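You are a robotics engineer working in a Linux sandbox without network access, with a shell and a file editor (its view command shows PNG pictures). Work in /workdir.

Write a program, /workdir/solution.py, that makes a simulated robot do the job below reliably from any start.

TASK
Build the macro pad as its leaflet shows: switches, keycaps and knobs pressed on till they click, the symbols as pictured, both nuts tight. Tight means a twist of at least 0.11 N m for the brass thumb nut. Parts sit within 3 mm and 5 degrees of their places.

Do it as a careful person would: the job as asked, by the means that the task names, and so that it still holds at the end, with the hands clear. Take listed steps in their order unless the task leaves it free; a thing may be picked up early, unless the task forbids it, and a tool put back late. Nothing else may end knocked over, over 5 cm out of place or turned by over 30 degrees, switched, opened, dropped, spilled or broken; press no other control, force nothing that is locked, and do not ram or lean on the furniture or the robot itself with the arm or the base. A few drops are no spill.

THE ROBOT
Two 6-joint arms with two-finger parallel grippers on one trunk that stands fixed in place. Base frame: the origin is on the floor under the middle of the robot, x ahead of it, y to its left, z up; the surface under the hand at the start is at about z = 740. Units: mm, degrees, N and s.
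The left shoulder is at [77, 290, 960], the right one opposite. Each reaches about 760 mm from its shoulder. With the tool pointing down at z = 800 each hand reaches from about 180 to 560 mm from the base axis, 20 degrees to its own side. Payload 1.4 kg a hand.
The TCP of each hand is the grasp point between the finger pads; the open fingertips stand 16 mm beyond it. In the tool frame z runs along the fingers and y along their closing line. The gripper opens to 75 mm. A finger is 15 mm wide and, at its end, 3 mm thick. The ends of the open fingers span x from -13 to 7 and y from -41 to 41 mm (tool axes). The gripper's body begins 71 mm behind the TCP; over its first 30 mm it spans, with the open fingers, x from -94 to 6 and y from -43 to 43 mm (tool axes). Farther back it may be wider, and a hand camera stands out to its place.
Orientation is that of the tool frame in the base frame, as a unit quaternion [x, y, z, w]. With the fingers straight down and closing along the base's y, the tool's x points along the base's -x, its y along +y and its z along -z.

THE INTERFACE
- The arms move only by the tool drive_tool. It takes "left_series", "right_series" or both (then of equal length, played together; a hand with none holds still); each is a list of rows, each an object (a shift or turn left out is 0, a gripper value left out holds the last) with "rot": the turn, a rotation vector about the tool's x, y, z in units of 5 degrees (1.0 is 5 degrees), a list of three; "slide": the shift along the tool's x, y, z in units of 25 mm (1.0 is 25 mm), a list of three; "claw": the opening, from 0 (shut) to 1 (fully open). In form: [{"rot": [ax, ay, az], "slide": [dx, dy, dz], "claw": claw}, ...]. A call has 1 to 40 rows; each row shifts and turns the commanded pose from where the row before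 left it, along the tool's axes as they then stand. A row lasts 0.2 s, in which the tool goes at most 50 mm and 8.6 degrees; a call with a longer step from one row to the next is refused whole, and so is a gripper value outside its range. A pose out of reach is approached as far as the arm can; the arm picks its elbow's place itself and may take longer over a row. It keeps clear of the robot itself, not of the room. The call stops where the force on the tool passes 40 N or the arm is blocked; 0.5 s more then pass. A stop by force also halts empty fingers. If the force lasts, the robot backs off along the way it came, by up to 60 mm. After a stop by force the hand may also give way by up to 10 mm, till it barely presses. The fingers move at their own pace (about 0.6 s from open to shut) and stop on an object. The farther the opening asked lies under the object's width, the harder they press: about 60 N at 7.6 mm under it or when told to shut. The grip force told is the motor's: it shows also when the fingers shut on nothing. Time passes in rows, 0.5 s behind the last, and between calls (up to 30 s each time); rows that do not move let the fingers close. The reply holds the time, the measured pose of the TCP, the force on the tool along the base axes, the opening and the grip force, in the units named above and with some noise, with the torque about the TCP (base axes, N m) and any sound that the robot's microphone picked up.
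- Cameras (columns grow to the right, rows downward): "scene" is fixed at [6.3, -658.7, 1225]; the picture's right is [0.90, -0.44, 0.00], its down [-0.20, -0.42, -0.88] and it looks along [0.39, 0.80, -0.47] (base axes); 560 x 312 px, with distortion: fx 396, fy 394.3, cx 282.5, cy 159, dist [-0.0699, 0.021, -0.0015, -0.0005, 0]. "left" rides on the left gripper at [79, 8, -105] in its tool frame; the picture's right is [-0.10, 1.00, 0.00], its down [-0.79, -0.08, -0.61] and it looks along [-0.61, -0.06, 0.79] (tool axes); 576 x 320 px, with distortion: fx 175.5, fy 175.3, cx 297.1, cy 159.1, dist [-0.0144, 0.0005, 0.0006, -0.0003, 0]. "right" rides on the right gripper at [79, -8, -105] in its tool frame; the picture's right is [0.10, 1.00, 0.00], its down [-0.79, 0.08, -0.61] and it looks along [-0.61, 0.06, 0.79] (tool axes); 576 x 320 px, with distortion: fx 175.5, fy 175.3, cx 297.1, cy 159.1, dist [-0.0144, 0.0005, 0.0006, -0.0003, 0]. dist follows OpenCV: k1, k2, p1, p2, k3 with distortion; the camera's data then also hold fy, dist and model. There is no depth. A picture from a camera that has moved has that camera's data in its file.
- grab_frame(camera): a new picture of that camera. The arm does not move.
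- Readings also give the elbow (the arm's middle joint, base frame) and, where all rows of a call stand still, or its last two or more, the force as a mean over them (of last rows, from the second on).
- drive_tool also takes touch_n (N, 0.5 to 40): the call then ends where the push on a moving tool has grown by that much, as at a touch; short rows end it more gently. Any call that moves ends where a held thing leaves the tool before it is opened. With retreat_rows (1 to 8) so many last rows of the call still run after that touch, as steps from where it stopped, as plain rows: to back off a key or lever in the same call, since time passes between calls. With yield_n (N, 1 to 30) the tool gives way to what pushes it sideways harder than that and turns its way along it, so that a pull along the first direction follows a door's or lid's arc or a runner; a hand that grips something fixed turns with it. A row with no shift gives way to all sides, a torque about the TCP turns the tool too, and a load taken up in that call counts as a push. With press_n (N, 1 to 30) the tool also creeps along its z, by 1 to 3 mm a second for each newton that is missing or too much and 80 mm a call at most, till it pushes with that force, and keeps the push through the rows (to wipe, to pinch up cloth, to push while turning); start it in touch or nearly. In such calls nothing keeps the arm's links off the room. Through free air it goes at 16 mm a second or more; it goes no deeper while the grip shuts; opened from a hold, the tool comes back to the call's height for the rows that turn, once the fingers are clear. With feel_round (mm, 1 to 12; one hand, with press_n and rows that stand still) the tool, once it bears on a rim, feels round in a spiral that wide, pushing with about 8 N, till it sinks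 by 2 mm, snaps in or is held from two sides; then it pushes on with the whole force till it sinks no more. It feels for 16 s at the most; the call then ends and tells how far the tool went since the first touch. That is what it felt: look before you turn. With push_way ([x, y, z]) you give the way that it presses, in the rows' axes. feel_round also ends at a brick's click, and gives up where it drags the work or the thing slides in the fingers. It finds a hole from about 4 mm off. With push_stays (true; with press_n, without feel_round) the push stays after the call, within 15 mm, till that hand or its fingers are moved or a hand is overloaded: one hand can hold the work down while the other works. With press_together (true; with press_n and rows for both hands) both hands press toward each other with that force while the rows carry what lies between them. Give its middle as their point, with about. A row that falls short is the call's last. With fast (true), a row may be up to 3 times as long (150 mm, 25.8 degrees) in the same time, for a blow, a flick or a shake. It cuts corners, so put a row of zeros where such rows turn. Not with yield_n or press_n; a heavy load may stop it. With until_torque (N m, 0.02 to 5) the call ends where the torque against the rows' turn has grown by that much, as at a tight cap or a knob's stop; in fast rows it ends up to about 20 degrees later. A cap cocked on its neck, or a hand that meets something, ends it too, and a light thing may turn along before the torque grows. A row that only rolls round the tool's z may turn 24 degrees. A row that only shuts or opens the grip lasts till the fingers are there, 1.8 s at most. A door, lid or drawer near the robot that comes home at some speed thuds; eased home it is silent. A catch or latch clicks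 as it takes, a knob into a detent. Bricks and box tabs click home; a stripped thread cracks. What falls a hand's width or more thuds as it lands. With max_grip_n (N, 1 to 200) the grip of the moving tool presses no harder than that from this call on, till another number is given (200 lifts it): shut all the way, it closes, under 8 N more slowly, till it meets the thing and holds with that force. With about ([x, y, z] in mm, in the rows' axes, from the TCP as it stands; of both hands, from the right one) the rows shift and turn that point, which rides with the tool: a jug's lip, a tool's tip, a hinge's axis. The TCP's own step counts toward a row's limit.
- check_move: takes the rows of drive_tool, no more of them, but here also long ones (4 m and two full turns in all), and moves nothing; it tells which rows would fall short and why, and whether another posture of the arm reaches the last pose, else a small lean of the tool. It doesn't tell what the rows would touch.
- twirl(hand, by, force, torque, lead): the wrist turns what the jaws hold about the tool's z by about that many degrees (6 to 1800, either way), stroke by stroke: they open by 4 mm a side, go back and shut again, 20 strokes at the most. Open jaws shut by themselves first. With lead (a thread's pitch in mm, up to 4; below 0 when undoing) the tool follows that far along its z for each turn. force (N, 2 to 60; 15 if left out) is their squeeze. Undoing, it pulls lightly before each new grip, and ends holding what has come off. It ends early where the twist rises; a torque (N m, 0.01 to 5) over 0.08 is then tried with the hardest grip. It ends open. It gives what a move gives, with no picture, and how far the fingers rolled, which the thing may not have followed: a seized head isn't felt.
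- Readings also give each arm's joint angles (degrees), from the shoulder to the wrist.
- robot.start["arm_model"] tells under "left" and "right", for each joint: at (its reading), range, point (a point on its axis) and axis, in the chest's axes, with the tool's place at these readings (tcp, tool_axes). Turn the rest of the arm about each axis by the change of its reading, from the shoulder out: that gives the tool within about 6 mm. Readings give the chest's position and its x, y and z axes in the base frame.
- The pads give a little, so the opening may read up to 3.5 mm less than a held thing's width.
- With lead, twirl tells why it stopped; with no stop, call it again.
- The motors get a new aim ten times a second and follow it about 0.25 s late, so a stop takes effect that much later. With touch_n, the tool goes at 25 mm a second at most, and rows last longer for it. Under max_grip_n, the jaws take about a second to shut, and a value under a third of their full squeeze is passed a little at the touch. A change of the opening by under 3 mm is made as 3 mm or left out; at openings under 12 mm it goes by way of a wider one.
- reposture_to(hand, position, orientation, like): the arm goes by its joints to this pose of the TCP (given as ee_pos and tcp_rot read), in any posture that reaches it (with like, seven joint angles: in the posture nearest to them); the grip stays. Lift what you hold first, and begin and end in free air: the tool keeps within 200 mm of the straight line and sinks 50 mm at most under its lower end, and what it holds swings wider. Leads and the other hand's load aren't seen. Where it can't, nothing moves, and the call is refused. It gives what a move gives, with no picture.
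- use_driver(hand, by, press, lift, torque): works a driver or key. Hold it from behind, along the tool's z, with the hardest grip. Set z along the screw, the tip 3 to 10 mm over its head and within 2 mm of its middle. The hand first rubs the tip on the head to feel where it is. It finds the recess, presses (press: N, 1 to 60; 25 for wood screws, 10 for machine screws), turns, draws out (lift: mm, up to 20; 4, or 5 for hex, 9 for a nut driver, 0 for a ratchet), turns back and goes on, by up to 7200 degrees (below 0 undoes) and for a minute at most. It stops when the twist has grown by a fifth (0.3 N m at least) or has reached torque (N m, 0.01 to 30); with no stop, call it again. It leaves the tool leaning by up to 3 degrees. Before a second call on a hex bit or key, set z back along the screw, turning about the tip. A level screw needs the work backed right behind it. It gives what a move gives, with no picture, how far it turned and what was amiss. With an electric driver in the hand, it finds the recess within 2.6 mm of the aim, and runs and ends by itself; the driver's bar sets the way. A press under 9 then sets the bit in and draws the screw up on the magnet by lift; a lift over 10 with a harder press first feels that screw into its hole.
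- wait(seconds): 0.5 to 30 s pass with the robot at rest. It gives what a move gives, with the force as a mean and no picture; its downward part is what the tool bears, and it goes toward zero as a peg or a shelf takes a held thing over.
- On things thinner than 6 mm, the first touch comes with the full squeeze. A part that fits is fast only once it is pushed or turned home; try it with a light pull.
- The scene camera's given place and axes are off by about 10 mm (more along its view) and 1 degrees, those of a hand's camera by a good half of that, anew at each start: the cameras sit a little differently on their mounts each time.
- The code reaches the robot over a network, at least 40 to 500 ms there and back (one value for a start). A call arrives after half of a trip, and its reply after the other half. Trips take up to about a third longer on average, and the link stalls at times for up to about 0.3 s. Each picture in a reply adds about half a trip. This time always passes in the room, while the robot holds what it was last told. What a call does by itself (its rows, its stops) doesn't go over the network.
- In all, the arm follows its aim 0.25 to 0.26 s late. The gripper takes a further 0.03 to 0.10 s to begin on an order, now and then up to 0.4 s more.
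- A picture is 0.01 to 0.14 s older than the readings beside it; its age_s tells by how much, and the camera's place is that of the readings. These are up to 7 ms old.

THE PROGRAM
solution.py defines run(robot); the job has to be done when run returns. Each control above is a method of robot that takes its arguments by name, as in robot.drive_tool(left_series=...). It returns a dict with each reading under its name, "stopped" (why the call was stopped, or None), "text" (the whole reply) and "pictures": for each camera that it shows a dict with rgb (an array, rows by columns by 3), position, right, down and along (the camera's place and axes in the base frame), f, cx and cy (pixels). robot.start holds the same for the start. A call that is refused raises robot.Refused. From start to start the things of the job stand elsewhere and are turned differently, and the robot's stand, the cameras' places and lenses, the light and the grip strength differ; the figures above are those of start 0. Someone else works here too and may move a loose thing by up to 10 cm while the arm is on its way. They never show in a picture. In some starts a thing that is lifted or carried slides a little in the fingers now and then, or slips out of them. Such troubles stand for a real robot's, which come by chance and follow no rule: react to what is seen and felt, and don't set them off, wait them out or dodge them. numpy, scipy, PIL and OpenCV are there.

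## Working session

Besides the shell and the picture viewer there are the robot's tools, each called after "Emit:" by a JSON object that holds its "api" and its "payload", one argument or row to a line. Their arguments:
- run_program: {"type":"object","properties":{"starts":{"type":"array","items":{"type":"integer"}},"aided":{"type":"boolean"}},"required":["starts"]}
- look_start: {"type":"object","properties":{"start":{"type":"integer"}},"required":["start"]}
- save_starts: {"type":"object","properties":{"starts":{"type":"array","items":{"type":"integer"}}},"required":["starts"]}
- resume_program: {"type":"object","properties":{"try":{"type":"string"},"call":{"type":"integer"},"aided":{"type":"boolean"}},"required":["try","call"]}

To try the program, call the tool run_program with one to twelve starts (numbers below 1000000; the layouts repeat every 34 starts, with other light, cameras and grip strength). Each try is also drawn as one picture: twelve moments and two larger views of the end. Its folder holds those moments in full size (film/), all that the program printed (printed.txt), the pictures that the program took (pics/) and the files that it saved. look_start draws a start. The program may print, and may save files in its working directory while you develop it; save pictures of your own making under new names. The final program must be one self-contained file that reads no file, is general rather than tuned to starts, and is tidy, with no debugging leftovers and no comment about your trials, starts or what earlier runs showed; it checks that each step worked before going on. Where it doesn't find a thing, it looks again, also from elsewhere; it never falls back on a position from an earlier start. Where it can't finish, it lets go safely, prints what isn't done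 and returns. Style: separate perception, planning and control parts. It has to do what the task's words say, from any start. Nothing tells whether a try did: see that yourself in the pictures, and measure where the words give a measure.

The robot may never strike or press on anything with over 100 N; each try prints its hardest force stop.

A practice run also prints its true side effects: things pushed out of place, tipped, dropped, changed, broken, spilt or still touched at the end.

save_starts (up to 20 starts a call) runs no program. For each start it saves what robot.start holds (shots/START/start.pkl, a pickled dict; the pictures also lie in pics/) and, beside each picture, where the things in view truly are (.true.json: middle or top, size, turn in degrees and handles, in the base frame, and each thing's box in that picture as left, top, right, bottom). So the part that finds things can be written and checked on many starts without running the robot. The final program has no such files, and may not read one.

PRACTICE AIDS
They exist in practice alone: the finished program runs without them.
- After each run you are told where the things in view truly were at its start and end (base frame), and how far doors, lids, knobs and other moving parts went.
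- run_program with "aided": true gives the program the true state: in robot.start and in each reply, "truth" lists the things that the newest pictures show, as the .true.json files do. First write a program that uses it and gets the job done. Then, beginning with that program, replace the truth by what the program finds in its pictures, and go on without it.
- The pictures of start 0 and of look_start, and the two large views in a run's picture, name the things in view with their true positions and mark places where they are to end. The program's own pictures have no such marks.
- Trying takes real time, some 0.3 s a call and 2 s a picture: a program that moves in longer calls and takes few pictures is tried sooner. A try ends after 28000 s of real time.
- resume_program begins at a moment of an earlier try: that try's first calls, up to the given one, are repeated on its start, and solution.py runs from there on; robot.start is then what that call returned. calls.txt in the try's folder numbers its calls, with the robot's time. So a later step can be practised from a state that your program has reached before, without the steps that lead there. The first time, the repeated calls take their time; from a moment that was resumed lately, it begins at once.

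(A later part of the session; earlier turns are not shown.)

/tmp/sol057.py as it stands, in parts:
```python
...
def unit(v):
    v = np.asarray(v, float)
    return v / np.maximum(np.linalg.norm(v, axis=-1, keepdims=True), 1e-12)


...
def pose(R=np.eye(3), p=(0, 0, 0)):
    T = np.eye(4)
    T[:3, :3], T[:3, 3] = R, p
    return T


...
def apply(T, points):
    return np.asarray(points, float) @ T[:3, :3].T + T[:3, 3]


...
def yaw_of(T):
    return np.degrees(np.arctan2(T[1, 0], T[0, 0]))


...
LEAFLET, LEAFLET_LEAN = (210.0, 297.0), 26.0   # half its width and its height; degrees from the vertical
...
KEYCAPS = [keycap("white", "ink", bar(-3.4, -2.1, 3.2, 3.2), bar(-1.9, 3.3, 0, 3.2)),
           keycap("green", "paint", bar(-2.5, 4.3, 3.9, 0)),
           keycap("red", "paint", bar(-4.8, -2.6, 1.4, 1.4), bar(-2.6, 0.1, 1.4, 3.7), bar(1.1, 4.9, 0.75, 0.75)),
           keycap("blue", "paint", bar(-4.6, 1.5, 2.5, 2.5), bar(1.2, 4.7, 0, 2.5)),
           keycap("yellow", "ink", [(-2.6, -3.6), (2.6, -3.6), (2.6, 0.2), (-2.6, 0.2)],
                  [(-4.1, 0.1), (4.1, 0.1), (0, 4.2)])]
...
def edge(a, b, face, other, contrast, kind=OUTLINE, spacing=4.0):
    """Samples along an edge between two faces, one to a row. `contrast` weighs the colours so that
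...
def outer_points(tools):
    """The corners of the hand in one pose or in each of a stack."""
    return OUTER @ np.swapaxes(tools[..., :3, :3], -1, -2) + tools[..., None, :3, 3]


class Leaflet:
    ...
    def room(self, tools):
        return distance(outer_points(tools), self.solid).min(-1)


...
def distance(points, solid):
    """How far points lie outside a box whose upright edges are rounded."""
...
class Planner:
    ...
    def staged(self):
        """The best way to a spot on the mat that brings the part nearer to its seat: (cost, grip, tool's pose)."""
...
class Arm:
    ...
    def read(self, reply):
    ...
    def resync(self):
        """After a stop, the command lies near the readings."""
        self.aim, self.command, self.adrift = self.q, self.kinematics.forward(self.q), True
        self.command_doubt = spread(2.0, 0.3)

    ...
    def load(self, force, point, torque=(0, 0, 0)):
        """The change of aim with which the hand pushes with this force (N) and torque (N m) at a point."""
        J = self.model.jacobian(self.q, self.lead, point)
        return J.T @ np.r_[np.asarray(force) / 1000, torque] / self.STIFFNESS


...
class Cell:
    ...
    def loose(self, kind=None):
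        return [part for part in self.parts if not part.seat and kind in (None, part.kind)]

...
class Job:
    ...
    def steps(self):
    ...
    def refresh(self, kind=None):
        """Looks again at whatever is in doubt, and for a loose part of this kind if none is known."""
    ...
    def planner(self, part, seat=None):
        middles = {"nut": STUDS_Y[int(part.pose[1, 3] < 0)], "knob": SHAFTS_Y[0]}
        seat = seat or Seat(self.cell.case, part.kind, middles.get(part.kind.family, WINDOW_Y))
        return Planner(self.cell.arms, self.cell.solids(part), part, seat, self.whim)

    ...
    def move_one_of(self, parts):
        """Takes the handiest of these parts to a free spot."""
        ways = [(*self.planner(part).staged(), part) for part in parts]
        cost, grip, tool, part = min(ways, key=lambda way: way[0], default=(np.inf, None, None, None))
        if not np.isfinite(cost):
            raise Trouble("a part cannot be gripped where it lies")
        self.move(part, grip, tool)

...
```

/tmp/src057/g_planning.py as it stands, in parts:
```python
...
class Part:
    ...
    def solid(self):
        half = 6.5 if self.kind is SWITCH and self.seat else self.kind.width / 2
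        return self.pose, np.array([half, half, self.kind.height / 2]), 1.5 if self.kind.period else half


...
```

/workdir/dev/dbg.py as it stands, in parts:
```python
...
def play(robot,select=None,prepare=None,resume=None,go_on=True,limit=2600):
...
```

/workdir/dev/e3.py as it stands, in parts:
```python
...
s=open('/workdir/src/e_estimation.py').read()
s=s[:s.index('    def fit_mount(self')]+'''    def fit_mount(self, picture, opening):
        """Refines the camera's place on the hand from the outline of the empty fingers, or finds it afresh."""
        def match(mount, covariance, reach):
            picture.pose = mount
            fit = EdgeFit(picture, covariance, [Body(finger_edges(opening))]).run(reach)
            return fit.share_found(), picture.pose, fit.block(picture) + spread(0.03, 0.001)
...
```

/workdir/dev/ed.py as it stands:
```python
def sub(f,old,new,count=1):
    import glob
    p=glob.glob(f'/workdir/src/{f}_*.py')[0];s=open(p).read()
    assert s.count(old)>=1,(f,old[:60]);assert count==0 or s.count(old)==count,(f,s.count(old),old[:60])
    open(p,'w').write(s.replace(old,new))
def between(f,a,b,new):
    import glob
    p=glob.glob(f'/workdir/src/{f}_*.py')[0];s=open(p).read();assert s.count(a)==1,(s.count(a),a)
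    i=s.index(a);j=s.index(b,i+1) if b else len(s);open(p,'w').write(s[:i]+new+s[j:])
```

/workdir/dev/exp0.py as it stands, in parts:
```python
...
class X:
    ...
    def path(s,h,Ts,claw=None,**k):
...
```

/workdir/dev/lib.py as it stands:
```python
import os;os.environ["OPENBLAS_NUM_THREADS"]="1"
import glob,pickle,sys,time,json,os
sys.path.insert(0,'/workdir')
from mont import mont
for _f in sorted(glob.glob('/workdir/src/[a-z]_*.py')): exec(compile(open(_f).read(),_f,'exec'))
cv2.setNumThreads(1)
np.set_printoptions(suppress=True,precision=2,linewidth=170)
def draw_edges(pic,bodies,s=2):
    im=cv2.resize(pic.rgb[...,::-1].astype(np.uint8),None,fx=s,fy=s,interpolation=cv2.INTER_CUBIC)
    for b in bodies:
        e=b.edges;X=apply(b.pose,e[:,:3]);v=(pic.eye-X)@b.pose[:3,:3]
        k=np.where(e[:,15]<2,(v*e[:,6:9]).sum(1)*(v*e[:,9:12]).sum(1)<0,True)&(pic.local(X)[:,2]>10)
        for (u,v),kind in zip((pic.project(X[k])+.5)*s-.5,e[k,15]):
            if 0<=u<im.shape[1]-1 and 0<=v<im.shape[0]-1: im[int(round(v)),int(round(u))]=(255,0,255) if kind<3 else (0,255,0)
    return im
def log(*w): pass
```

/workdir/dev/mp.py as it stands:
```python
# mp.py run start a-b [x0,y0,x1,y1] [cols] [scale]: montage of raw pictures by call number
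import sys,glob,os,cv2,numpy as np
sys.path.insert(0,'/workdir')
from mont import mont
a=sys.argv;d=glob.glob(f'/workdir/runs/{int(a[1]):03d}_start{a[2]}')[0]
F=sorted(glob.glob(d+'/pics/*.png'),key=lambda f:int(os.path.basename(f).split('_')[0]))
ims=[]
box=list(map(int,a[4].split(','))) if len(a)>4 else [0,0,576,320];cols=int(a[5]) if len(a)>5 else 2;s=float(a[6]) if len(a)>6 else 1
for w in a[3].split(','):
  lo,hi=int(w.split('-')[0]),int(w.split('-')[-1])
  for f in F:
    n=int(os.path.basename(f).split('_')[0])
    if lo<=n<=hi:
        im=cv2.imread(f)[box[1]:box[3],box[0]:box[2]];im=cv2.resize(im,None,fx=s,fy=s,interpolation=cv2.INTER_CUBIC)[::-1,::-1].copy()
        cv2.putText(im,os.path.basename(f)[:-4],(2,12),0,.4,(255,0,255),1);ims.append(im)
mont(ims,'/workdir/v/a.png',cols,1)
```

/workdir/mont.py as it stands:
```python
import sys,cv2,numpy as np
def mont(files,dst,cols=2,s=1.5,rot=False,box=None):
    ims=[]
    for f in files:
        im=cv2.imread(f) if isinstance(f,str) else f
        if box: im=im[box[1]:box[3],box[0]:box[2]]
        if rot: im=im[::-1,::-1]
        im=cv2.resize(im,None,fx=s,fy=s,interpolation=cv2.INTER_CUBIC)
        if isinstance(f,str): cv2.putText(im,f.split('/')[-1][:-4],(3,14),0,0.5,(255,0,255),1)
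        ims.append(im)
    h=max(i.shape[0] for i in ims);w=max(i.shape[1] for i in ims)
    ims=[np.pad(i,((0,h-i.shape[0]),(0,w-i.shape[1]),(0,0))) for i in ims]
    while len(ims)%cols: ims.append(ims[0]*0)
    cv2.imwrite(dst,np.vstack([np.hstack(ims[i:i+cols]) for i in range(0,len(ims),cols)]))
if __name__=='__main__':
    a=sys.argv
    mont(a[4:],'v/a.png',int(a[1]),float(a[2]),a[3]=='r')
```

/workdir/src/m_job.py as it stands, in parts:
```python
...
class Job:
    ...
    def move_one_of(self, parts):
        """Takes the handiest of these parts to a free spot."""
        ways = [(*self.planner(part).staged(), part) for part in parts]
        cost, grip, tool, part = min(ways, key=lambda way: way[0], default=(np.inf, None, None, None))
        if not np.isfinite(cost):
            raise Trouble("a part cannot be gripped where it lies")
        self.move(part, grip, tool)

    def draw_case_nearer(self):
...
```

View /workdir/v/b.png

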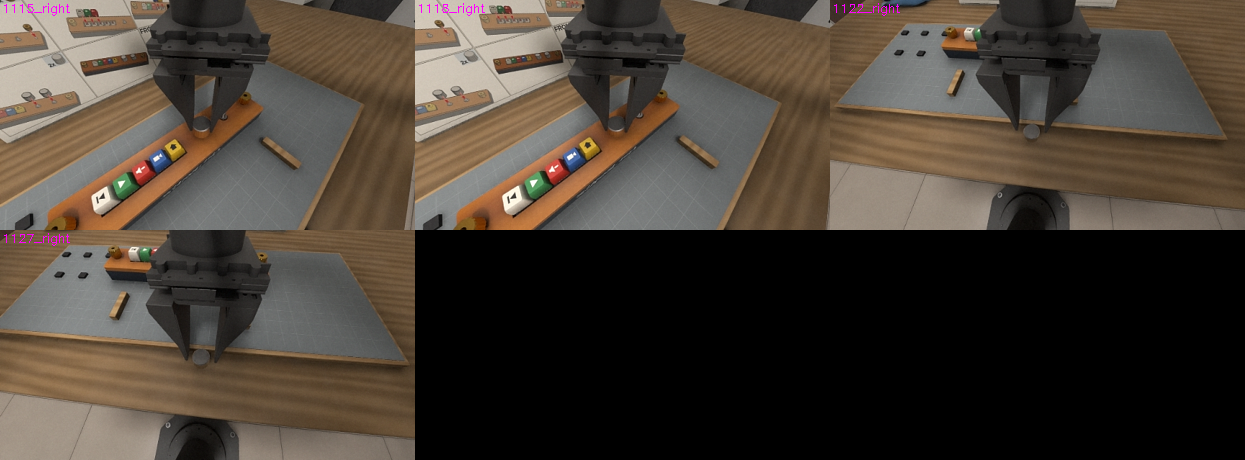

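View /workdir/v/a.png

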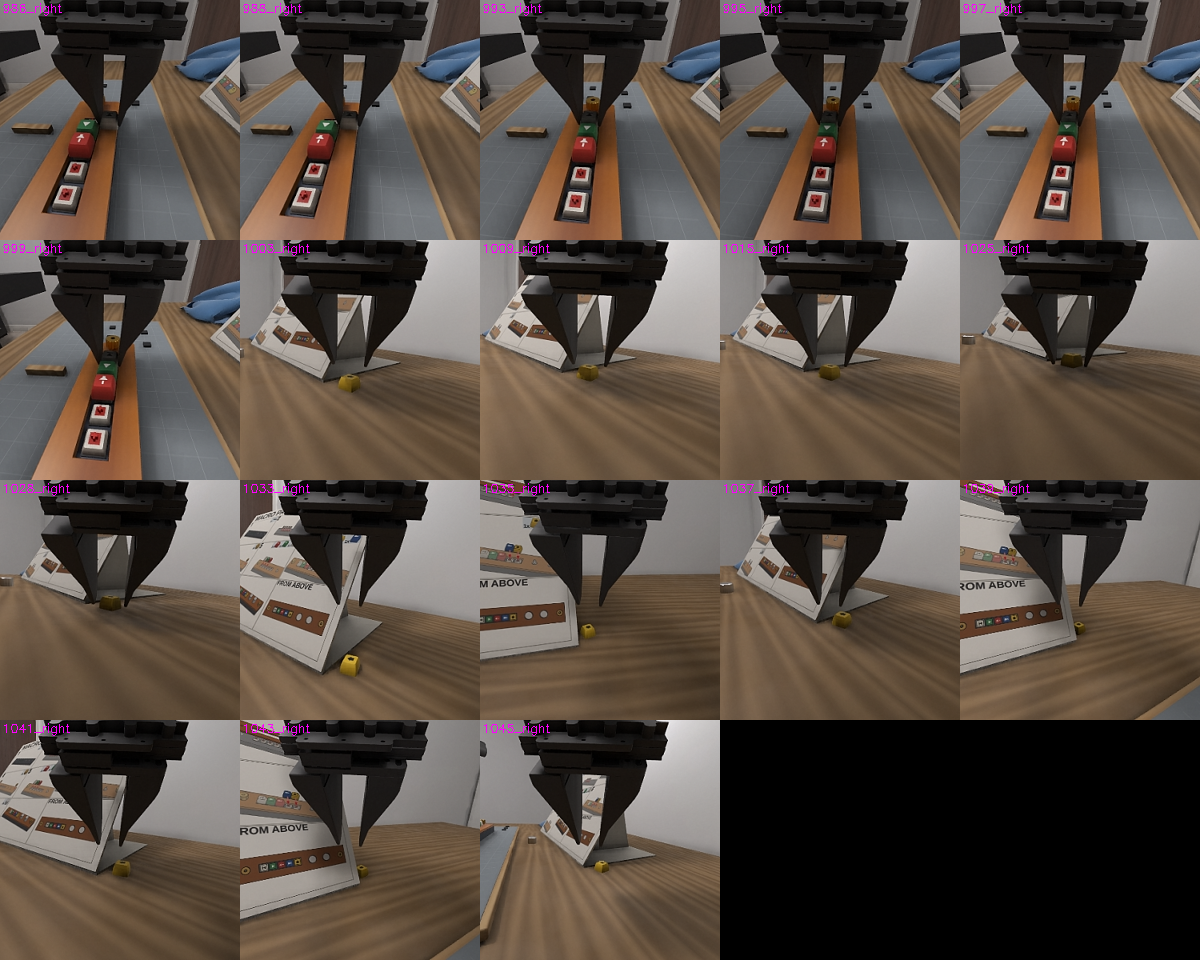

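```bash
cd /workdir; cat > solution.py <<'E'
import sys;sys.path.insert(0,'/workdir/dev')
from dbg import *
def select(S,steps,job):
    def yellow():
        job.refresh();P=job.cell.loose(KEYCAPS[4])
        lib.log('yellow',P,job.cell.leaflet.solid[0],job.cell.leaflet.solid[1])
        if abs(P[0].pose[0,3])<100: return True
        job.move_one_of(P);return False
    return steps[:2]+[('yellow',yellow)]
def run(robot): play(robot,select,limit=330)
E
grep -n "class Leaflet" -A48 src/*.py | cut -d- -f3-; sed -n 1,80p src/g_planning.py | tail -68; sed -n 152,210p src/g_planning.py
```

```text
src/g_planning.py:32:class Leaflet:
    """The leaflet behind the board, a sheet that leans back from its foot. Till it has been seen,
    it is taken to stand close to the board."""

    def __init__(self):
        self.stand((BOARD[0] + 60, 0), 0)

    def stand(self, foot, yaw):
        width, height = LEAFLET
        self.pose = pose(rot_z(yaw) @ rot_y(LEAFLET_LEAN), (*foot, TABLE_Z))
        self.normal = -self.pose[:3, 0]
        self.sheet = box(self.pose, (-3, -width - 4, 0), (3, width + 4, height))
        self.solid = (*box(self.pose, (-2, -width - 6, -60), (150, width + 6, height + 5)), 0)

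    def room(self, tools):
        return distance(outer_points(tools), self.solid).min(-1)


class Part:
    """A small part, the seat that it has been put in, if any, and whether it is `fast` there. One that is `lost`
    needs a new look. The `guesses` are what it might be: (merit, kind, pose), its own kind first."""

    def __init__(self, guesses):
        (_, self.kind, self.pose), self.guesses = guesses[0], guesses
        self.seat, self.fast, self.lost, self.presses = None, False, False, 0
        self.votes = np.zeros(len(lookalikes(self.kind, self.pose)))

    @property
    def upright(self):
        return tilt_of(self.pose) < 10

    def vote(self, picture):
        """Weighs in one more picture which way the part faces. Tells whether that turned it."""
        ways = lookalikes(self.kind, self.pose)
        if len(ways) == 1 or len(ways) != len(self.votes):
            return False
        self.votes += picture_votes(picture, self.kind, self.pose)
        best = self.votes.argmax()
        self.pose, self.votes = ways[best], np.roll(self.votes, -best)
        return best != 0

    @property
    def legible(self):
        return (self.votes[0] - self.votes[1:] > 45).all()

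    def solid(self):
        half = 6.5 if self.kind is SWITCH and self.seat else self.kind.width / 2
        return self.pose, np.array([half, half, self.kind.height / 2]), 1.5 if self.kind.period else half



def hand_points(opening):
    """Points on the hand's surface, close together near the fingertips, and the room that each needs."""
    points = []
    for z in (16, 13, 10, 7, 3, -1, -6, -12, -22, -35, -50):
        back, thick = (np.interp(-z, -FINGER[:, 0], FINGER[:, i]) for i in (1, 2))
        across = np.linspace(back, FINGER_FRONT, 5 if z > 0 else 6)
        points += [(x, side * (opening / 2 + t), z) for x in across for side in (-1, 1) for t in (0, thick)]
    points += [(x, y, -64) for x in np.linspace(-94, 8, 6) for y in np.linspace(-47, 47, 5)]
    points = np.vstack([points, BULK])
    return points, np.clip(0.06 * (np.linalg.norm(points - (0, 0, FINGER_TIP), axis=1) - 20), 0, 7)


def outer_points(tools):
    """The corners of the hand in one pose or in each of a stack."""
    return OUTER @ np.swapaxes(tools[..., :3, :3], -1, -2) + tools[..., None, :3, 3]


class Leaflet:
    """The leaflet behind the board, a sheet that leans back from its foot. Till it has been seen,
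    it is taken to stand close to the board."""

    def __init__(self):
        self.stand((BOARD[0] + 60, 0), 0)

    def stand(self, foot, yaw):
        width, height = LEAFLET
        self.pose = pose(rot_z(yaw) @ rot_y(LEAFLET_LEAN), (*foot, TABLE_Z))
        self.normal = -self.pose[:3, 0]
        self.sheet = box(self.pose, (-3, -width - 4, 0), (3, width + 4, height))
        self.solid = (*box(self.pose, (-2, -width - 6, -60), (150, width + 6, height + 5)), 0)

    def room(self, tools):
        return distance(outer_points(tools), self.solid).min(-1)


class Part:
    """A small part, the seat that it has been put in, if any, and whether it is `fast` there. One that is `lost`
    needs a new look. The `guesses` are what it might be: (merit, kind, pose), its own kind first."""

    def __init__(self, guesses):
        (_, self.kind, self.pose), self.guesses = guesses[0], guesses
        self.seat, self.fast, self.lost, self.presses = None, False, False, 0
        self.votes = np.zeros(len(lookalikes(self.kind, self.pose)))

    @property
    def upright(self):
        return tilt_of(self.pose) < 10

    def vote(self, picture):
        """Weighs in one more picture which way the part faces. Tells whether that turned it."""
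        ways = lookalikes(self.kind, self.pose)
        if len(ways) == 1 or len(ways) != len(self.votes):
            return False
        self.votes += picture_votes(picture, self.kind, self.pose)
        best = self.votes.argmax()
        self.pose, self.votes = ways[best], np.roll(self.votes, -best)
        return best != 0

    @property
    def legible(self):
        return (self.votes[0] - self.votes[1:] > 45).all()

    def solid(self):
        half = 6.5 if self.kind is SWITCH and self.seat else self.kind.width / 2
        return self.pose, np.array([half, half, self.kind.height / 2]), 1.5 if self.kind.period else half



def tool_poses(R, middles, offset):
    """Tool poses of orientations R that have a part's middle at this offset; stacks are broadcast."""
    places = middles - (R @ np.asarray(offset, float)[..., None])[..., 0]
    T = np.zeros(places.shape[:-1] + (4, 4))
    T[..., :3, :3], T[..., :3, 3], T[..., 3, 3] = R, places, 1
    return T


def pad_point(lean):
    """Where a part's middle should lie between the finger pads: near the lowest corner of a leaning hand."""
    return np.stack(np.broadcast_arrays(1.5 + 2.5 * np.clip(np.divide(lean, 20), -1.4, 1), 0.0, 13.0), -1)


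def square_yaws(kind, R):
    """The yaws of the tool at which the fingers close squarely on the part's sides."""
    if not kind.period and abs(R[2, 2]) > 0.97:
        return YAWS
    normals = R.T[:2] if kind.period else [unit(np.cross(UP, R[:, 2]))]
    return np.array([wrap(np.degrees(np.arctan2(-n[0], n[1])) + half) for n in normals if abs(n[2]) < 0.5
                     for half in (0, 180)])


def squared(kind, R):
    """The part's orientation in the tool frame once the fingers have pressed its sides flat."""
    normal = max(R.T[:2], key=lambda n: abs(n[1])) if kind.period else unit(np.eye(3)[1] - R[1, 2] * R[:, 2])
    return exp_rot(np.cross(normal * np.sign(normal[1]), (0, 1, 0))) @ R


def free_spots(solids):
    """Places on the mat, off the case's way, where a part may be put down, and a cost for the cramped ones."""
    spots = np.array([(x, y, 8) for x in np.arange(-96, 97, 24.0) for y in np.arange(-275, 276, 25.0)])
    spots = spots[~inside(spots, (90, 160), (CASE_X, 0))]
    room = np.min([distance(spots, solid) for solid in solids[1:]], axis=0)
    return spots[room > 21], 0.1 * np.maximum(45 - room[room > 21], 0)


def free_spot(arm, solids):
    """A pose of the tool, as it leans now, in which it sets the held part down on a free place."""
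    spots, cramped = free_spots(solids)
    axes = np.array([rot_z(yaw) @ arm.tool[:3, :3] for yaw in YAWS])
    tools = tool_poses(axes, spots[:, None], arm.hold[:3, 3])
    costs = reach_cost(arm, tools) + cramped[:, None] + np.linalg.norm(spots - arm.tool[:3, 3], axis=1)[:, None] / 200
    tools, costs = tools.reshape(-1, 4, 4), costs.ravel()
    best = np.argsort(costs)[:60]
    return tools[best[(costs[best] + np.minimum(room_cost(clearance(tools[best], 28, solids[1:])), 50)).argmin()]]


class Grip:
    """One way to take a part: the arm, the tool's pose and the part's pose in the tool frame."""

    def __init__(self, arm, part, tool, yaw, lean, opening, square, cost):
        self.arm, self.tool, self.yaw, self.lean = arm, tool, yaw, lean
        self.opening, self.square, self.cost = opening, square, cost
        self.hold = inverse(tool) @ part.pose
        if square:
            self.hold[:3, :3] = squared(part.kind, self.hold[:3, :3])
```

Emit:
{"api": "run_program", "payload": {
  "starts": [409],
  "aided": true
}}

```text
start 409: the program crashed; ended at 0 s after 0 calls; force stops 0; side effects: none; picture: runs/058_start409/film.png
truly, at the start (base frame, mm): wooden top frame middle [365.0, -70.0, 765.0], turned -90.0 degrees; key switch middle [473.0, 144.0, 760.0], turned -73.0 degrees; key switch middle [534.0, 113.0, 760.0], turned 178.0 degrees; key switch middle [430.0, 96.0, 760.0], turned 94.0 degrees; key switch middle [276.0, -11.0, 748.0], turned -95.0 degrees; key switch middle [462.0, 283.0, 748.0], turned -140.0 degrees; brass thumb nut middle [288.0, 49.0, 748.0], turned -86.0 degrees; brass thumb nut middle [287.0, 113.0, 747.0], turned 12.0 degrees; white keycap middle [588.0, -117.0, 746.0], turned -128.0 degrees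; green keycap middle [312.0, -104.0, 758.0], turned -5.0 degrees; red keycap middle [585.0, -400.0, 746.0], turned -94.0 degrees; blue keycap middle [412.0, -363.0, 758.0], turned -8.0 degrees; yellow keycap middle [624.0, -294.0, 746.0], turned 17.0 degrees; encoder knob middle [585.0, -63.0, 748.0], turned -78.0 degrees; encoder knob middle [291.0, -349.0, 748.0], turned -39.0 degrees; macro pad board middle [425.0, -70.0, 751.0], turned -90.0 degrees
truly, at the end (base frame, mm): wooden top frame middle [365.0, -70.0, 765.0], turned -90.0 degrees; key switch middle [473.0, 144.0, 760.0], turned -73.0 degrees; key switch middle [534.0, 113.0, 760.0], turned 178.0 degrees; key switch middle [430.0, 96.0, 760.0], turned 94.0 degrees; key switch middle [276.0, -11.0, 748.0], turned -95.0 degrees; key switch middle [462.0, 283.0, 748.0], turned -140.0 degrees; brass thumb nut middle [288.0, 49.0, 748.0], turned -86.0 degrees; brass thumb nut middle [287.0, 113.0, 747.0], turned 12.0 degrees; white keycap middle [588.0, -117.0, 746.0], turned -128.0 degrees; green keycap middle [312.0, -104.0, 758.0], turned -5.0 degrees; red keycap middle [585.0, -400.0, 746.0], turned -94.0 degrees; blue keycap middle [412.0, -363.0, 758.0], turned -8.0 degrees; yellow keycap middle [624.0, -294.0, 746.0], turned 17.0 degrees; encoder knob middle [585.0, -63.0, 748.0], turned -78.0 degrees; encoder knob middle [291.0, -349.0, 748.0], turned -39.0 degrees; macro pad board middle [425.0, -70.0, 751.0], turned -90.0 degrees
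Traceback (most recent call last):
  File "solution.py", line 10, in run
    def run(robot): play(robot,select,limit=330)
                    ~~~~^^^^^^^^^^^^^^^^^^^^^^^^
  File "/workdir/dev/dbg.py", line 77, in play
    pickle.dump((robot.n,job,steps,origin),open(f'{robot.n:04d}.ck','wb'));attach(job,robot);job.scout.pictures=P
    ~~~~~~~~~~~^^^^^^^^^^^^^^^^^^^^^^^^^^^^^^^^^^^^^^^^^^^^^^^^^^^^^^^^^^^
AttributeError: Can't get local object 'select.<locals>.yellow'
```

```bash
cd /workdir; cat >> dev/dbg.py <<'E'
def fetch(job,kind):
    job.refresh();P=job.cell.loose(kind)
    lib.log('fetch',P,job.cell.leaflet.pose)
    if abs(P[0].pose[0,3])<100: return True
    job.move_one_of(P);return False
def fetch_yellow(job): return fetch(job,KEYCAPS[4])
E
cat > solution.py <<'E'
import sys;sys.path.insert(0,'/workdir/dev')
from dbg import *
def select(S,steps,job): return steps[:2]+[('yellow',partial(fetch_yellow,job))]
def run(robot): play(robot,select,limit=260)
E
```

```text
(no output)
```

Emit:
{"api": "run_program", "payload": {
  "starts": [409],
  "aided": true
}}

```text
start 409: the program ran to its end; ended at 439 s after 166 calls; force stops 0; side effects: none; picture: runs/059_start409/film.png
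truly, at the start (base frame, mm): wooden top frame middle [365.0, -70.0, 765.0], turned -90.0 degrees; key switch middle [473.0, 144.0, 760.0], turned -73.0 degrees; key switch middle [534.0, 113.0, 760.0], turned 178.0 degrees; key switch middle [430.0, 96.0, 760.0], turned 94.0 degrees; key switch middle [276.0, -11.0, 748.0], turned -95.0 degrees; key switch middle [462.0, 283.0, 748.0], turned -140.0 degrees; brass thumb nut middle [288.0, 49.0, 748.0], turned -86.0 degrees; brass thumb nut middle [287.0, 113.0, 747.0], turned 12.0 degrees; white keycap middle [588.0, -117.0, 746.0], turned -128.0 degrees; green keycap middle [312.0, -104.0, 758.0], turned -5.0 degrees; red keycap middle [585.0, -400.0, 746.0], turned -94.0 degrees; blue keycap middle [412.0, -363.0, 758.0], turned -8.0 degrees; yellow keycap middle [624.0, -294.0, 746.0], turned 17.0 degrees; encoder knob middle [585.0, -63.0, 748.0], turned -78.0 degrees; encoder knob middle [291.0, -349.0, 748.0], turned -39.0 degrees; macro pad board middle [425.0, -70.0, 751.0], turned -90.0 degrees
truly, at the end (base frame, mm): wooden top frame middle [365.0, -70.0, 765.0], turned -90.0 degrees; key switch middle [534.0, 113.0, 760.0], turned 178.0 degrees; key switch middle [430.0, 96.0, 760.0], turned 94.0 degrees; key switch middle [276.0, -11.0, 748.0], turned -95.0 degrees; key switch middle [462.0, 283.0, 748.0], turned -140.0 degrees; brass thumb nut middle [288.0, 49.0, 748.0], turned -86.0 degrees; brass thumb nut middle [287.0, 113.0, 747.0], turned 12.0 degrees; white keycap middle [588.0, -117.0, 746.0], turned -128.0 degrees; green keycap middle [312.0, -104.0, 758.0], turned -5.0 degrees; red keycap middle [585.0, -400.0, 746.0], turned -94.0 degrees; blue keycap middle [412.0, -363.0, 758.0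], turned -8.0 degrees; yellow keycap middle [521.0, -296.0, 758.0], turned -74.0 degrees; encoder knob middle [585.0, -63.0, 748.0], turned -78.0 degrees; encoder knob middle [291.0, -349.0, 748.0], turned -39.0 degrees
failed [] left 0 calls 166
```

```bash
cd /workdir; cut -c1-200 runs/059_start409/log.txt | tail -12; ls runs/059_start409/*.ck; cd dev; export OMP_NUM_THREADS=1 OPENBLAS_NUM_THREADS=1; cat > q5.py <<'E'
from dbg import *
f=sorted(glob.glob('/workdir/runs/059_start409/*.ck'))[-1]
n,job,steps,origin=pickle.load(open(f,'rb'))
cell=job.cell;P=cell.loose(KEYCAPS[4])[0];print(P.pose[:3,3],origin,cell.leaflet.pose[:3,3],yaw_of(cell.leaflet.pose),LEAFLET,LEAFLET_LEAN)
print('leaflet corners',apply(cell.leaflet.pose,[(0,-LEAFLET[0],0),(0,LEAFLET[0],0)]))
T0=P.pose
for dx,dy in ((0,0),(-6,0),(6,0),(12,0),(0,5),(0,10),(6,5),(0,-5)):
    P.pose=pose(T0[:3,:3],(683-origin[0]+dx,-284-origin[1]+dy,T0[2,3]))
    pl=job.planner(P);s=pl.staged()
    print(dx,dy,'dist',distance(P.pose[:3,3],cell.leaflet.solid).round(1),len(pl.grips),[(round(g.yaw),g.lean,g.square,round(g.cost,1)) for g in sorted(pl.grips,key=lambda g:g.cost)[:4]],round(s[0],1))
E
python q5.py; python mp.py 57 409 1003,1033,1037,1045 0,0,576,320 2 1
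```

```text
130 spots 
130 stock (green keycap [-112.8 -33.9 6.3]y-6t0 switch [-148.6 59.2 -3.7]y-5t0 nut [-136.3 119.9 -3.2]y-82t89 nut [-137.5 183.3 -4.8]y0t0 switch [5.3 166.2 8.0]y4t0 switch [48.3 214.4 8.0]y17t0 switch
130 DONE finding the parts clock 386 real 267 cpu 78
130 fetch (yellow keycap [198.8 -224.0 -5.7]y16t0) [217.0 11.0 -12.0]y4t26 
130 plan move yellow keycap [198.8 -224.0 -5.7]y16t0 (right y16 l30 o28 sq1 c0.1) [95.2 -222.1 19.6]y105t150 
132 hover 448 443 445 0 [197.9 -224.1 -5.6]y16t0 [198.8 -223.8 -6.2]y17t0 #132 <yellow [199 -224 -6] y17 t0>
149 closed 17.3 17.8 [-0.2 0.0 -0.0][-0.2 0.1 0.5] [4.7 0.0 12.0] wanted [4.0 0.0 13.0] <yellow [199 -224 -6] y17 t0> case[55.2 0.3]0.0
151    held 302 -0.11 -0.95 0.95 
153    held 482 0.06 -0.22 1.17 
162 put [95.5 -224.4 7.3]y-75t1 [0.3 0.4 -0.9][0.0 -0.2 0.1] <yellow [97 -226 10] y-74 t0> case[55.0 0.3]-0.0
164 fetch (yellow keycap [95.5 -224.4 6.4]y-75t0) [217.0 11.0 -12.0]y4t26 
164 DONE yellow clock 434 real 299 cpu 80
runs/059_start409/0000.ck
runs/059_start409/0020.ck
runs/059_start409/0130.ckTraceback (most recent call last):
  File "/workdir/dev/q5.py", line 4, in <module>
    cell=job.cell;P=cell.loose(KEYCAPS[4])[0];print(P.pose[:3,3],origin,cell.leaflet.pose[:3,3],yaw_of(cell.leaflet.pose),LEAFLET,LEAFLET_LEAN)
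                    ~~~~~~~~~~~~~~~~~~~~~~^^^
IndexError: list index out of range
```

View /workdir/v/a.png

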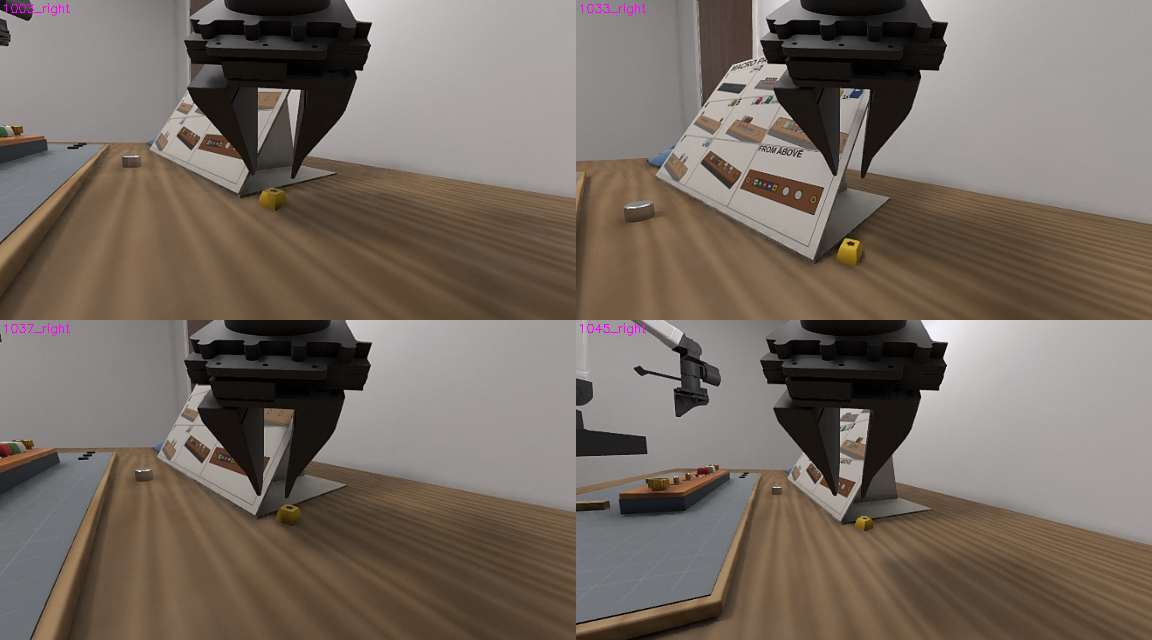

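```bash
cd /workdir/dev; export OMP_NUM_THREADS=1 OPENBLAS_NUM_THREADS=1; python mp.py 57 409 1003-1033 200,90,400,200 3 2; python - <<'E'
import json,glob,numpy as np,cv2
from lib import *
for n in (1003,1009,1015,1025,1028,1033,1035,1037,1041,1045):
    f=f'/workdir/runs/057_start409/pics/{n}_right';j=json.load(open(f+'.json'));im=cv2.imread(f+'.png').astype(float)
    m=((im[...,2]>2.2*im[...,0]+5)&(im[...,1]>0.72*im[...,2])&(im[...,2]>35)).astype(np.uint8);k,lab,st,c=cv2.connectedComponentsWithStats(m);i=1+np.argmax(st[1:,4]*(abs(c[1:,0]-290)<90))
    u,v=c[i];r=unit(np.array(j['along'])+(u-j['cx'])/j['f']*np.array(j['right'])+(v-j['cy'])/j['f']*np.array(j['down']));p=np.array(j['position'])
    print(n,np.round(p),np.round(j['along'],2),st[i,2:],np.round(r,2),np.round(p+r*(746-p[2])/r[2]))
E
sed -i 's/cell.loose(KEYCAPS\[4\])\[0\]/[p for p in cell.parts if p.kind.name.startswith("yellow")][0]/' q5.py; grep -n "__reduce__\|copyreg" lib.py dbg.py; python q5.py
```

```text
1003 [ 580. -398.  800.] [ 0.66  0.74 -0.14] [ 27  22 459] [ 0.61  0.71 -0.35] [ 674. -290.  746.]
1009 [ 577. -397.  789.] [ 0.69  0.71 -0.13] [ 27  19 366] [ 0.65  0.71 -0.28] [ 675. -288.  746.]
1015 [ 579. -402.  787.] [ 0.66  0.74 -0.13] [ 27  19 306] [ 0.63  0.73 -0.27] [ 678. -288.  746.]
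1025 [ 584. -406.  777.] [ 0.61  0.78 -0.13] [ 25  12 136] [ 0.6   0.78 -0.18] [ 690. -268.  746.]
1028 [ 585. -407.  779.] [ 0.62  0.78 -0.13] [ 26  15 210] [ 0.6   0.77 -0.2 ] [ 686. -277.  746.]
1033 [ 568. -351.  846.] [ 0.83  0.54 -0.13] [ 26  29 554] [ 0.69  0.44 -0.57] [ 689. -274.  746.]
1035 [ 515. -250.  880.] [ 0.91 -0.19 -0.37] [ 20  20 281] [ 0.79 -0.13 -0.6 ] [ 689. -280.  746.]
1037 [ 573. -386.  820.] [ 0.64  0.72 -0.26] [ 26  20 313] [ 0.65  0.63 -0.43] [ 684. -279.  746.]
1041 [ 548. -354.  810.] [ 0.83  0.54 -0.13] [ 23  21 310] [ 0.81  0.45 -0.38] [ 686. -278.  746.]
1045 [ 568. -470.  834.] [ 0.45  0.88 -0.14] [ 19  14 188] [ 0.48  0.8  -0.37] [ 682. -280.  746.]
[ 198.8  -224.03   -5.65] [425. -70. 752.] [217.  11. -12.] 4.2 (210.0, 297.0) 26.0
leaflet corners [[ 232.38 -198.44  -12.  ]
 [ 201.62  220.44  -12.  ]]
0 0 dist 11.4 0 [] inf
-6 0 dist 11.0 0 [] inf
6 0 dist 11.8 0 [] inf
12 0 dist 12.3 0 [] inf
0 5 dist 6.4 0 [] inf
0 10 dist 1.4 0 [] inf
6 5 dist 6.9 0 [] inf
0 -5 dist 16.4 1 [(50, np.float64(45.0), False, np.float64(19.9))] 31.3
```

View /workdir/v/a.png

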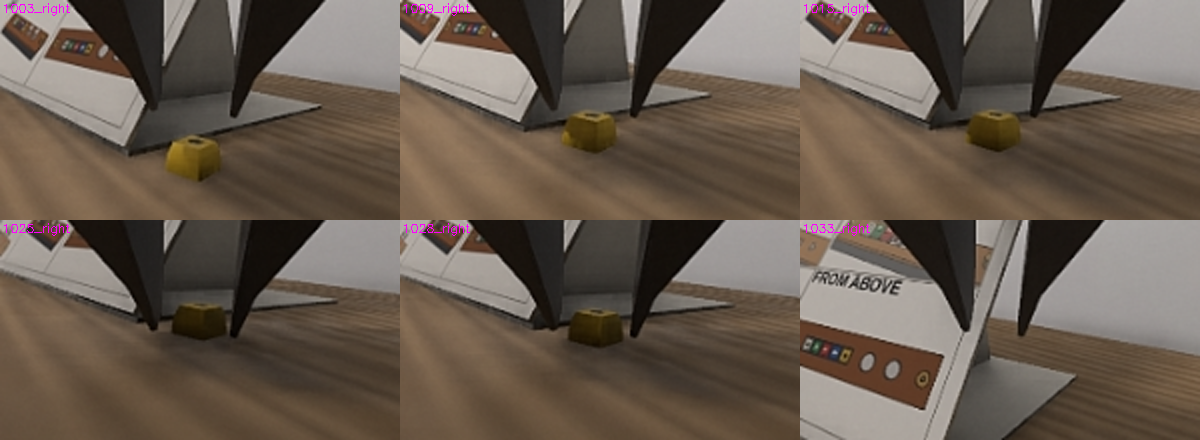

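```bash
cd /workdir/dev; export OMP_NUM_THREADS=1 OPENBLAS_NUM_THREADS=1; python - <<'E'
import json,glob,numpy as np,cv2,os
from lib import *
F=sorted(glob.glob('/workdir/runs/057_start409/pics/*.png'),key=lambda f:int(os.path.basename(f).split('_')[0]))
out=[]
for f in F[:130]:
    j=json.load(open(f[:-4]+'.json'));im=cv2.imread(f).astype(float)
    m=((im[...,2]>2.6*im[...,0]+5)&(im[...,1]>0.74*im[...,2])&(im[...,2]>70)).astype(np.uint8);k,lab,st,c=cv2.connectedComponentsWithStats(m)
    for i in range(1,k):
        u,v=c[i];r=unit(np.array(j['along'])+(u-j['cx'])/j['f']*np.array(j['right'])+(v-j['cy'])/j['f']*np.array(j['down']));p=np.array(j['position']);x=p+r*(746-p[2])/r[2]
        if st[i,4]>8 and r[2]<-.3 and abs(x[1]+290)<30 and 590<x[0]<720: out.append(f'{os.path.basename(f)[:-4]}:{x[0]:.0f},{x[1]:.0f}')
print(' '.join(out))
E
cat >> q5.py <<'E'
P.pose=pose(T0[:3,:3],(683-origin[0],-284-origin[1],T0[2,3]))
L=cell.leaflet;S0=L.solid
for less in (0,3,6,9,12,20,60):
    L.solid=(S0[0],S0[1]-(less/2,less,0),0)
    pl=job.planner(P);s=pl.staged()
    print(less,len(pl.grips),[(round(g.yaw),int(g.lean),g.square,round(g.opening),round(g.cost,1)) for g in sorted(pl.grips,key=lambda g:g.cost)[:5]],round(s[0],1))
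E
python q5.py | tail -7; grep -n "leaflet" ../src/*.py | grep -v '"""' | cut -c1-150; grep -n "^FINGER" -A2 ../src/*.py
```

```text
000_scene:654,-299 000_left:599,-288 000_right:619,-290 004_left:597,-284 006_left:595,-278 009_left:598,-281 014_right:623,-288 016_right:620,-287 019_right:618,-286 021_right:620,-291 029_right:622,-283 031_right:619,-266 053_left:600,-284 057_right:621,-294 060_right:615,-298 062_right:607,-302 067_right:615,-283 072_right:619,-293 074_right:614,-293 077_right:615,-281 135_right:629,-281 140_right:677,-289 142_right:681,-282 145_right:675,-300 148_right:665,-294 150_right:664,-296 152_right:657,-293 179_right:676,-287 184_right:673,-290 186_right:679,-289 188_right:675,-289 191_right:673,-291 194_right:672,-293 207_right:673,-292 212_left:651,-272 216_left:650,-269 231_left:645,-273 247_left:650,-274 250_left:643,-272 254_left:643,-272 256_left:643,-274 261_left:645,-275 263_left:645,-275 265_left:646,-276 267_left:645,-276 283_left:646,-281 286_left:645,-281 289_left:642,-276 291_left:642,-276 296_left:645,-278 298_left:647,-279 323_left:647,-281 329_left:646,-280 332_left:642,-275 334_left:643,-275 340_left:645,-277 342_left:645,-278 375_left:648,-280 378_left:644,-282
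0 0 [] inf
3 0 [] inf
6 1 [(45, 45, False, 28, np.float64(23.8))] 35.2
9 4 [(45, 45, False, 28, np.float64(11.3)), (16, 38, True, 21, np.float64(12.1)), (30, 38, False, 25, np.float64(15.7)), (30, 45, False, 28, np.float64(19.9))] 22.7
12 5 [(16, 38, True, 24, np.float64(2.8)), (30, 38, False, 28, np.float64(6.0)), (45, 45, False, 34, np.float64(6.7)), (30, 45, False, 32, np.float64(18.4)), (0, 38, False, 26, np.float64(24.6))] 14.0
20 6 [(16, 38, True, 28, np.float64(0.1)), (30, 38, False, 32, np.float64(2.5)), (0, 38, False, 32, np.float64(2.8)), (45, 45, False, 34, np.float64(6.7)), (30, 45, False, 32, np.float64(18.4))] 11.3
60 9 [(16, 38, True, 28, np.float64(0.1)), (30, 38, False, 32, np.float64(2.5)), (0, 38, False, 32, np.float64(2.8)), (-15, 38, False, 34, np.float64(3.5)), (-30, 38, False, 35, np.float64(3.7))] 11.3
../src/b_models.py:5:# board's top: x toward the leaflet, y along the board to the left, z up.
../src/f_survey.py:151:def find_leaflet(pictures):
../src/g_planning.py:366:        if arm.leaflet.room(tool) > 20 and clearance(tool[None], LOOK_OPENING, solids)[0] > 7:
../src/h_arm.py:25:    def __init__(self, robot, hand, leaflet):
../src/h_arm.py:26:        self.robot, self.hand, self.leaflet = robot, hand, leaflet
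../src/h_arm.py:191:        T = shifted(T, self.leaflet.normal * max(0, 22 - self.leaflet.room(T)))
../src/i_cell.py:15:        self.leaflet = Leaflet()
../src/i_cell.py:16:        self.arms = [Arm(robot, hand, self.leaflet) for hand in HANDS]
../src/i_cell.py:45:        return ([(T, half, 0) for T, half in self.fixtures(but)] + [self.leaflet.solid]
../src/j_scout.py:45:        cell.leaflet.stand(*find_leaflet(self.views([(BOARD[0] + 40, y, 0) for y in (-150, -20, 150)], (300, 330))))
../src/j_scout.py:142:            view.add(picture, known + [cell.leaflet.sheet])
../src/j_scout.py:143:        return [(score, point) for score, point in view.spots(least) if distance(point, cell.leaflet.solid) > 0]
../src/m_job.py:101:        solids = [part.solid() for part in cell.parts] + [cell.leaflet.solid]
../src/m_job.py:170:        solids = [cell.leaflet.solid] + [part.solid() for part in cell.parts if part.seat is not seat]
../src/m_job.py:179:        arm, lean, yaws = best_stroke(cell.arms, [cell.leaflet.solid], seat.at(seat.home)[:3, 3])
../src/b_models.py:27:FINGER_FRONT, FINGER_TIP, WIDEST = 7.0, 16.0, 75.0
../src/b_models.py:28:FINGER = np.array([(16, -4, 2.85), (-12, -25, 7.7), (-47.6, -45, 21.9), (-62, -52, 25)])
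../src/b_models.py-29-PALM = np.array([(-94, -47, -135), (8, 47, -62)], float)
../src/b_models.py-30-SLIDEWAY = np.array([(-91, -63, -141), (3, 63, -101)], float)
```

```bash
cd /workdir/dev; export OMP_NUM_THREADS=1 OPENBLAS_NUM_THREADS=1; cat > e_.py <<'E'
from ed import *
sub('g','''    def room(self, tools):
        return distance(outer_points(tools), self.solid).min(-1)
''','''    def room(self, tools):
        return distance(outer_points(tools), self.solid).min(-1)

    def solid_beside(self, thing):
        """A part that lies close by can only be taken with no room to spare, or with a finger brushing the edge."""
        T, half, radius = self.solid
        less = 0 if thing is None else np.clip(25 - distance(thing.pose[:3, 3], self.solid), 0, 16)
        return T, half - (less / 2, less, 0), radius
''')
sub('i','''+ [self.leaflet.solid]
                + [part.solid() for part in self.parts if part is not but])''','''+ [self.leaflet.solid_beside(but)]
                + [part.solid() for part in self.parts if part is not but])''')
sub('m','''        if not np.isfinite(cost):
            self.move_one_of([part for part in cell.loose() if any(''','''        if not np.isfinite(cost):
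            for plan in planners:
                plan.part.lost = True
            self.move_one_of([part for part in cell.loose() if any(''')
E
python e_.py; grep -n "solids(" ../src/*.py | grep -v "def " | cut -c1-140; sed -n 125,160p ../runs/057_start409/calls.txt | awk '{printf "%s:%s:%s ",$1,$2,substr($4,1,1)}'; echo; ls ../runs/057_start409/pics | grep png | sort -n | sed -n 55,80p | tr '\n' ' '; cat ../runs/057_start409/pics/152_right.json | tr -d ' \n' | cut -c1-600
```

```text
../src/c_tracking.py:260:        boxes = self.screens + [solid for body in self.bodies for solid in body.solids()]
../src/g_planning.py:401:        self.cost, self.arm, yaw, lean = best_grasp(cell.arms, cell.solids(cell.frame), places, (-90, 90),
../src/i_cell.py:41:        return board_boxes() + posts(self.case.pose) + self.case.solids()[:1] + frame
../src/j_scout.py:50:        arm, tool = best_view(cell.arms, cell.solids(), np.array(point, float), distances, others, self.whim)
../src/j_scout.py:199:            doubt, screens = spread((8, 8, 4), (1.5, 10, 4)), cell.case.solids()
../src/j_scout.py:202:            doubt, screens = planar(9, 5), [] if cell.framed else cell.frame.solids()
../src/m_job.py:63:        return Planner(self.cell.arms, self.cell.solids(part), part, seat, self.whim)
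../src/m_job.py:217:                tool = free_spot(arm, cell.solids(arm.held))
125:377.0:g 126:384.6:d 127:384.7:g 128:392.0:d 129:392.1:g 130:399.1:d 131:399.1:g 132:417.1:d 133:417.1:g 134:425.2:d 135:425.3:g 136:448.1:d 137:448.2:g 138:469.0:d 139:469.1:g 140:494.5:d 141:494.6:g 142:500.2:d 143:500.2:g 144:504.0:d 145:504.1:g 146:538.3:d 147:538.4:g 148:542.1:d 149:542.2:g 150:548.7:d 151:548.8:g 152:555.0:d 153:555.8:d 154:555.9:g 155:557.3:d 156:558.2:d 157:558.3:g 158:559.5:d 159:560.4:d 160:561.4:d 
140_right.png 142_right.png 145_right.png 148_right.png 150_right.png 152_right.png 154_right.png 157_right.png 159_right.png 161_right.png 164_right.png 166_right.png 169_right.png 172_right.png 174_right.png 177_right.png 179_right.png 181_right.png 184_right.png 186_right.png 188_right.png 191_right.png 194_right.png 207_right.png 212_left.png 216_left.png {"position":[409.3,-440.8,884.1],"right":[-0.9947,-0.1008,-0.0202],"down":[-0.0832,0.6733,0.7347],"along":[-0.0604,0.7325,-0.6782],"f":175.5,"cx":297.1,"cy":159.1,"fy":175.3,"dist":[-0.0144,0.0005,0.0006,-0.0003,0],"model":"radial","age_s":0.034}
```

```bash
cd /workdir; cat > solution.py <<'E'
import sys;sys.path.insert(0,'/workdir/dev')
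from dbg import *
def select(S,steps,job):
    for a in job.cell.arms:
        a.read(job.robot.start);a.resync();a.parked=a.hand=='left'
    return [('yellow',partial(fetch_yellow,job))]
def run(robot): play(robot,select,resume='/workdir/runs/059_start409/0130.ck',limit=330)
E
sed -n 1,40p dev/lib.py
```

```text
import os;os.environ["OPENBLAS_NUM_THREADS"]="1"
import glob,pickle,sys,time,json,os
sys.path.insert(0,'/workdir')
from mont import mont
for _f in sorted(glob.glob('/workdir/src/[a-z]_*.py')): exec(compile(open(_f).read(),_f,'exec'))
cv2.setNumThreads(1)
np.set_printoptions(suppress=True,precision=2,linewidth=170)
def draw_edges(pic,bodies,s=2):
    im=cv2.resize(pic.rgb[...,::-1].astype(np.uint8),None,fx=s,fy=s,interpolation=cv2.INTER_CUBIC)
    for b in bodies:
        e=b.edges;X=apply(b.pose,e[:,:3]);v=(pic.eye-X)@b.pose[:3,:3]
        k=np.where(e[:,15]<2,(v*e[:,6:9]).sum(1)*(v*e[:,9:12]).sum(1)<0,True)&(pic.local(X)[:,2]>10)
        for (u,v),kind in zip((pic.project(X[k])+.5)*s-.5,e[k,15]):
            if 0<=u<im.shape[1]-1 and 0<=v<im.shape[0]-1: im[int(round(v)),int(round(u))]=(255,0,255) if kind<3 else (0,255,0)
    return im
def log(*w): pass
```

Emit:
{"api": "resume_program", "payload": {
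  "try": "057_start409",
  "call": 145,
  "aided": true
}}

```text
start 409: the program ran to its end; ended at 529 s after 19 calls; force stops 0; side effects: none; picture: runs/060_start409/film.png
truly, at the start (base frame, mm): wooden top frame middle [365.0, -70.0, 765.0], turned -90.0 degrees; key switch middle [473.0, 144.0, 760.0], turned -73.0 degrees; key switch middle [534.0, 113.0, 760.0], turned 178.0 degrees; key switch middle [430.0, 96.0, 760.0], turned 94.0 degrees; key switch middle [276.0, -11.0, 748.0], turned -95.0 degrees; key switch middle [462.0, 283.0, 748.0], turned -140.0 degrees; brass thumb nut middle [288.0, 49.0, 748.0], turned -86.0 degrees; brass thumb nut middle [287.0, 113.0, 747.0], turned 12.0 degrees; white keycap middle [588.0, -117.0, 746.0], turned -128.0 degrees; green keycap middle [312.0, -104.0, 758.0], turned -5.0 degrees; red keycap middle [585.0, -400.0, 746.0], turned -94.0 degrees; blue keycap middle [412.0, -363.0, 758.0], turned -8.0 degrees; yellow keycap middle [624.0, -294.0, 746.0], turned 17.0 degrees; encoder knob middle [585.0, -63.0, 748.0], turned -78.0 degrees; encoder knob middle [291.0, -349.0, 748.0], turned -39.0 degrees; macro pad board middle [425.0, -70.0, 751.0], turned -90.0 degrees
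truly, at the end (base frame, mm): wooden top frame middle [365.0, -70.0, 765.0], turned -90.0 degrees; key switch middle [473.0, 144.0, 760.0], turned -73.0 degrees; key switch middle [534.0, 113.0, 760.0], turned 178.0 degrees; key switch middle [430.0, 96.0, 760.0], turned 94.0 degrees; key switch middle [276.0, -11.0, 748.0], turned -95.0 degrees; key switch middle [462.0, 283.0, 748.0], turned -140.0 degrees; brass thumb nut middle [288.0, 49.0, 748.0], turned -86.0 degrees; brass thumb nut middle [287.0, 113.0, 747.0], turned 12.0 degrees; white keycap middle [588.0, -117.0, 746.0], turned -128.0 degrees; green keycap middle [312.0, -104.0, 758.0], turned -5.0 degrees; red keycap middle [585.0, -400.0, 746.0], turned -94.0 degrees; blue keycap middle [412.0, -363.0, 758.0], turned -8.0 degrees; yellow keycap middle [674.0, -295.0, 746.0], turned 16.0 degrees; encoder knob middle [585.0, -63.0, 748.0], turned -78.0 degrees; encoder knob middle [291.0, -349.0, 748.0], turned -39.0 degrees
trying again: list index out of range
trying again: list index out of range
trying again: list index out of range
trying again: list index out of range
trying again: list index out of range
trying again: list index out of range
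trying again: list index out of range
trying again: list index out of range
trying again: list index out of range
trying again: list index out of range
trying again: list index out of range
trying again: list index out of range
trying again: list index out of range
trying again: list index out of range
trying again: list index out of range
trying again: list index out of range
failed ['yellow'] left 0 calls 149
```

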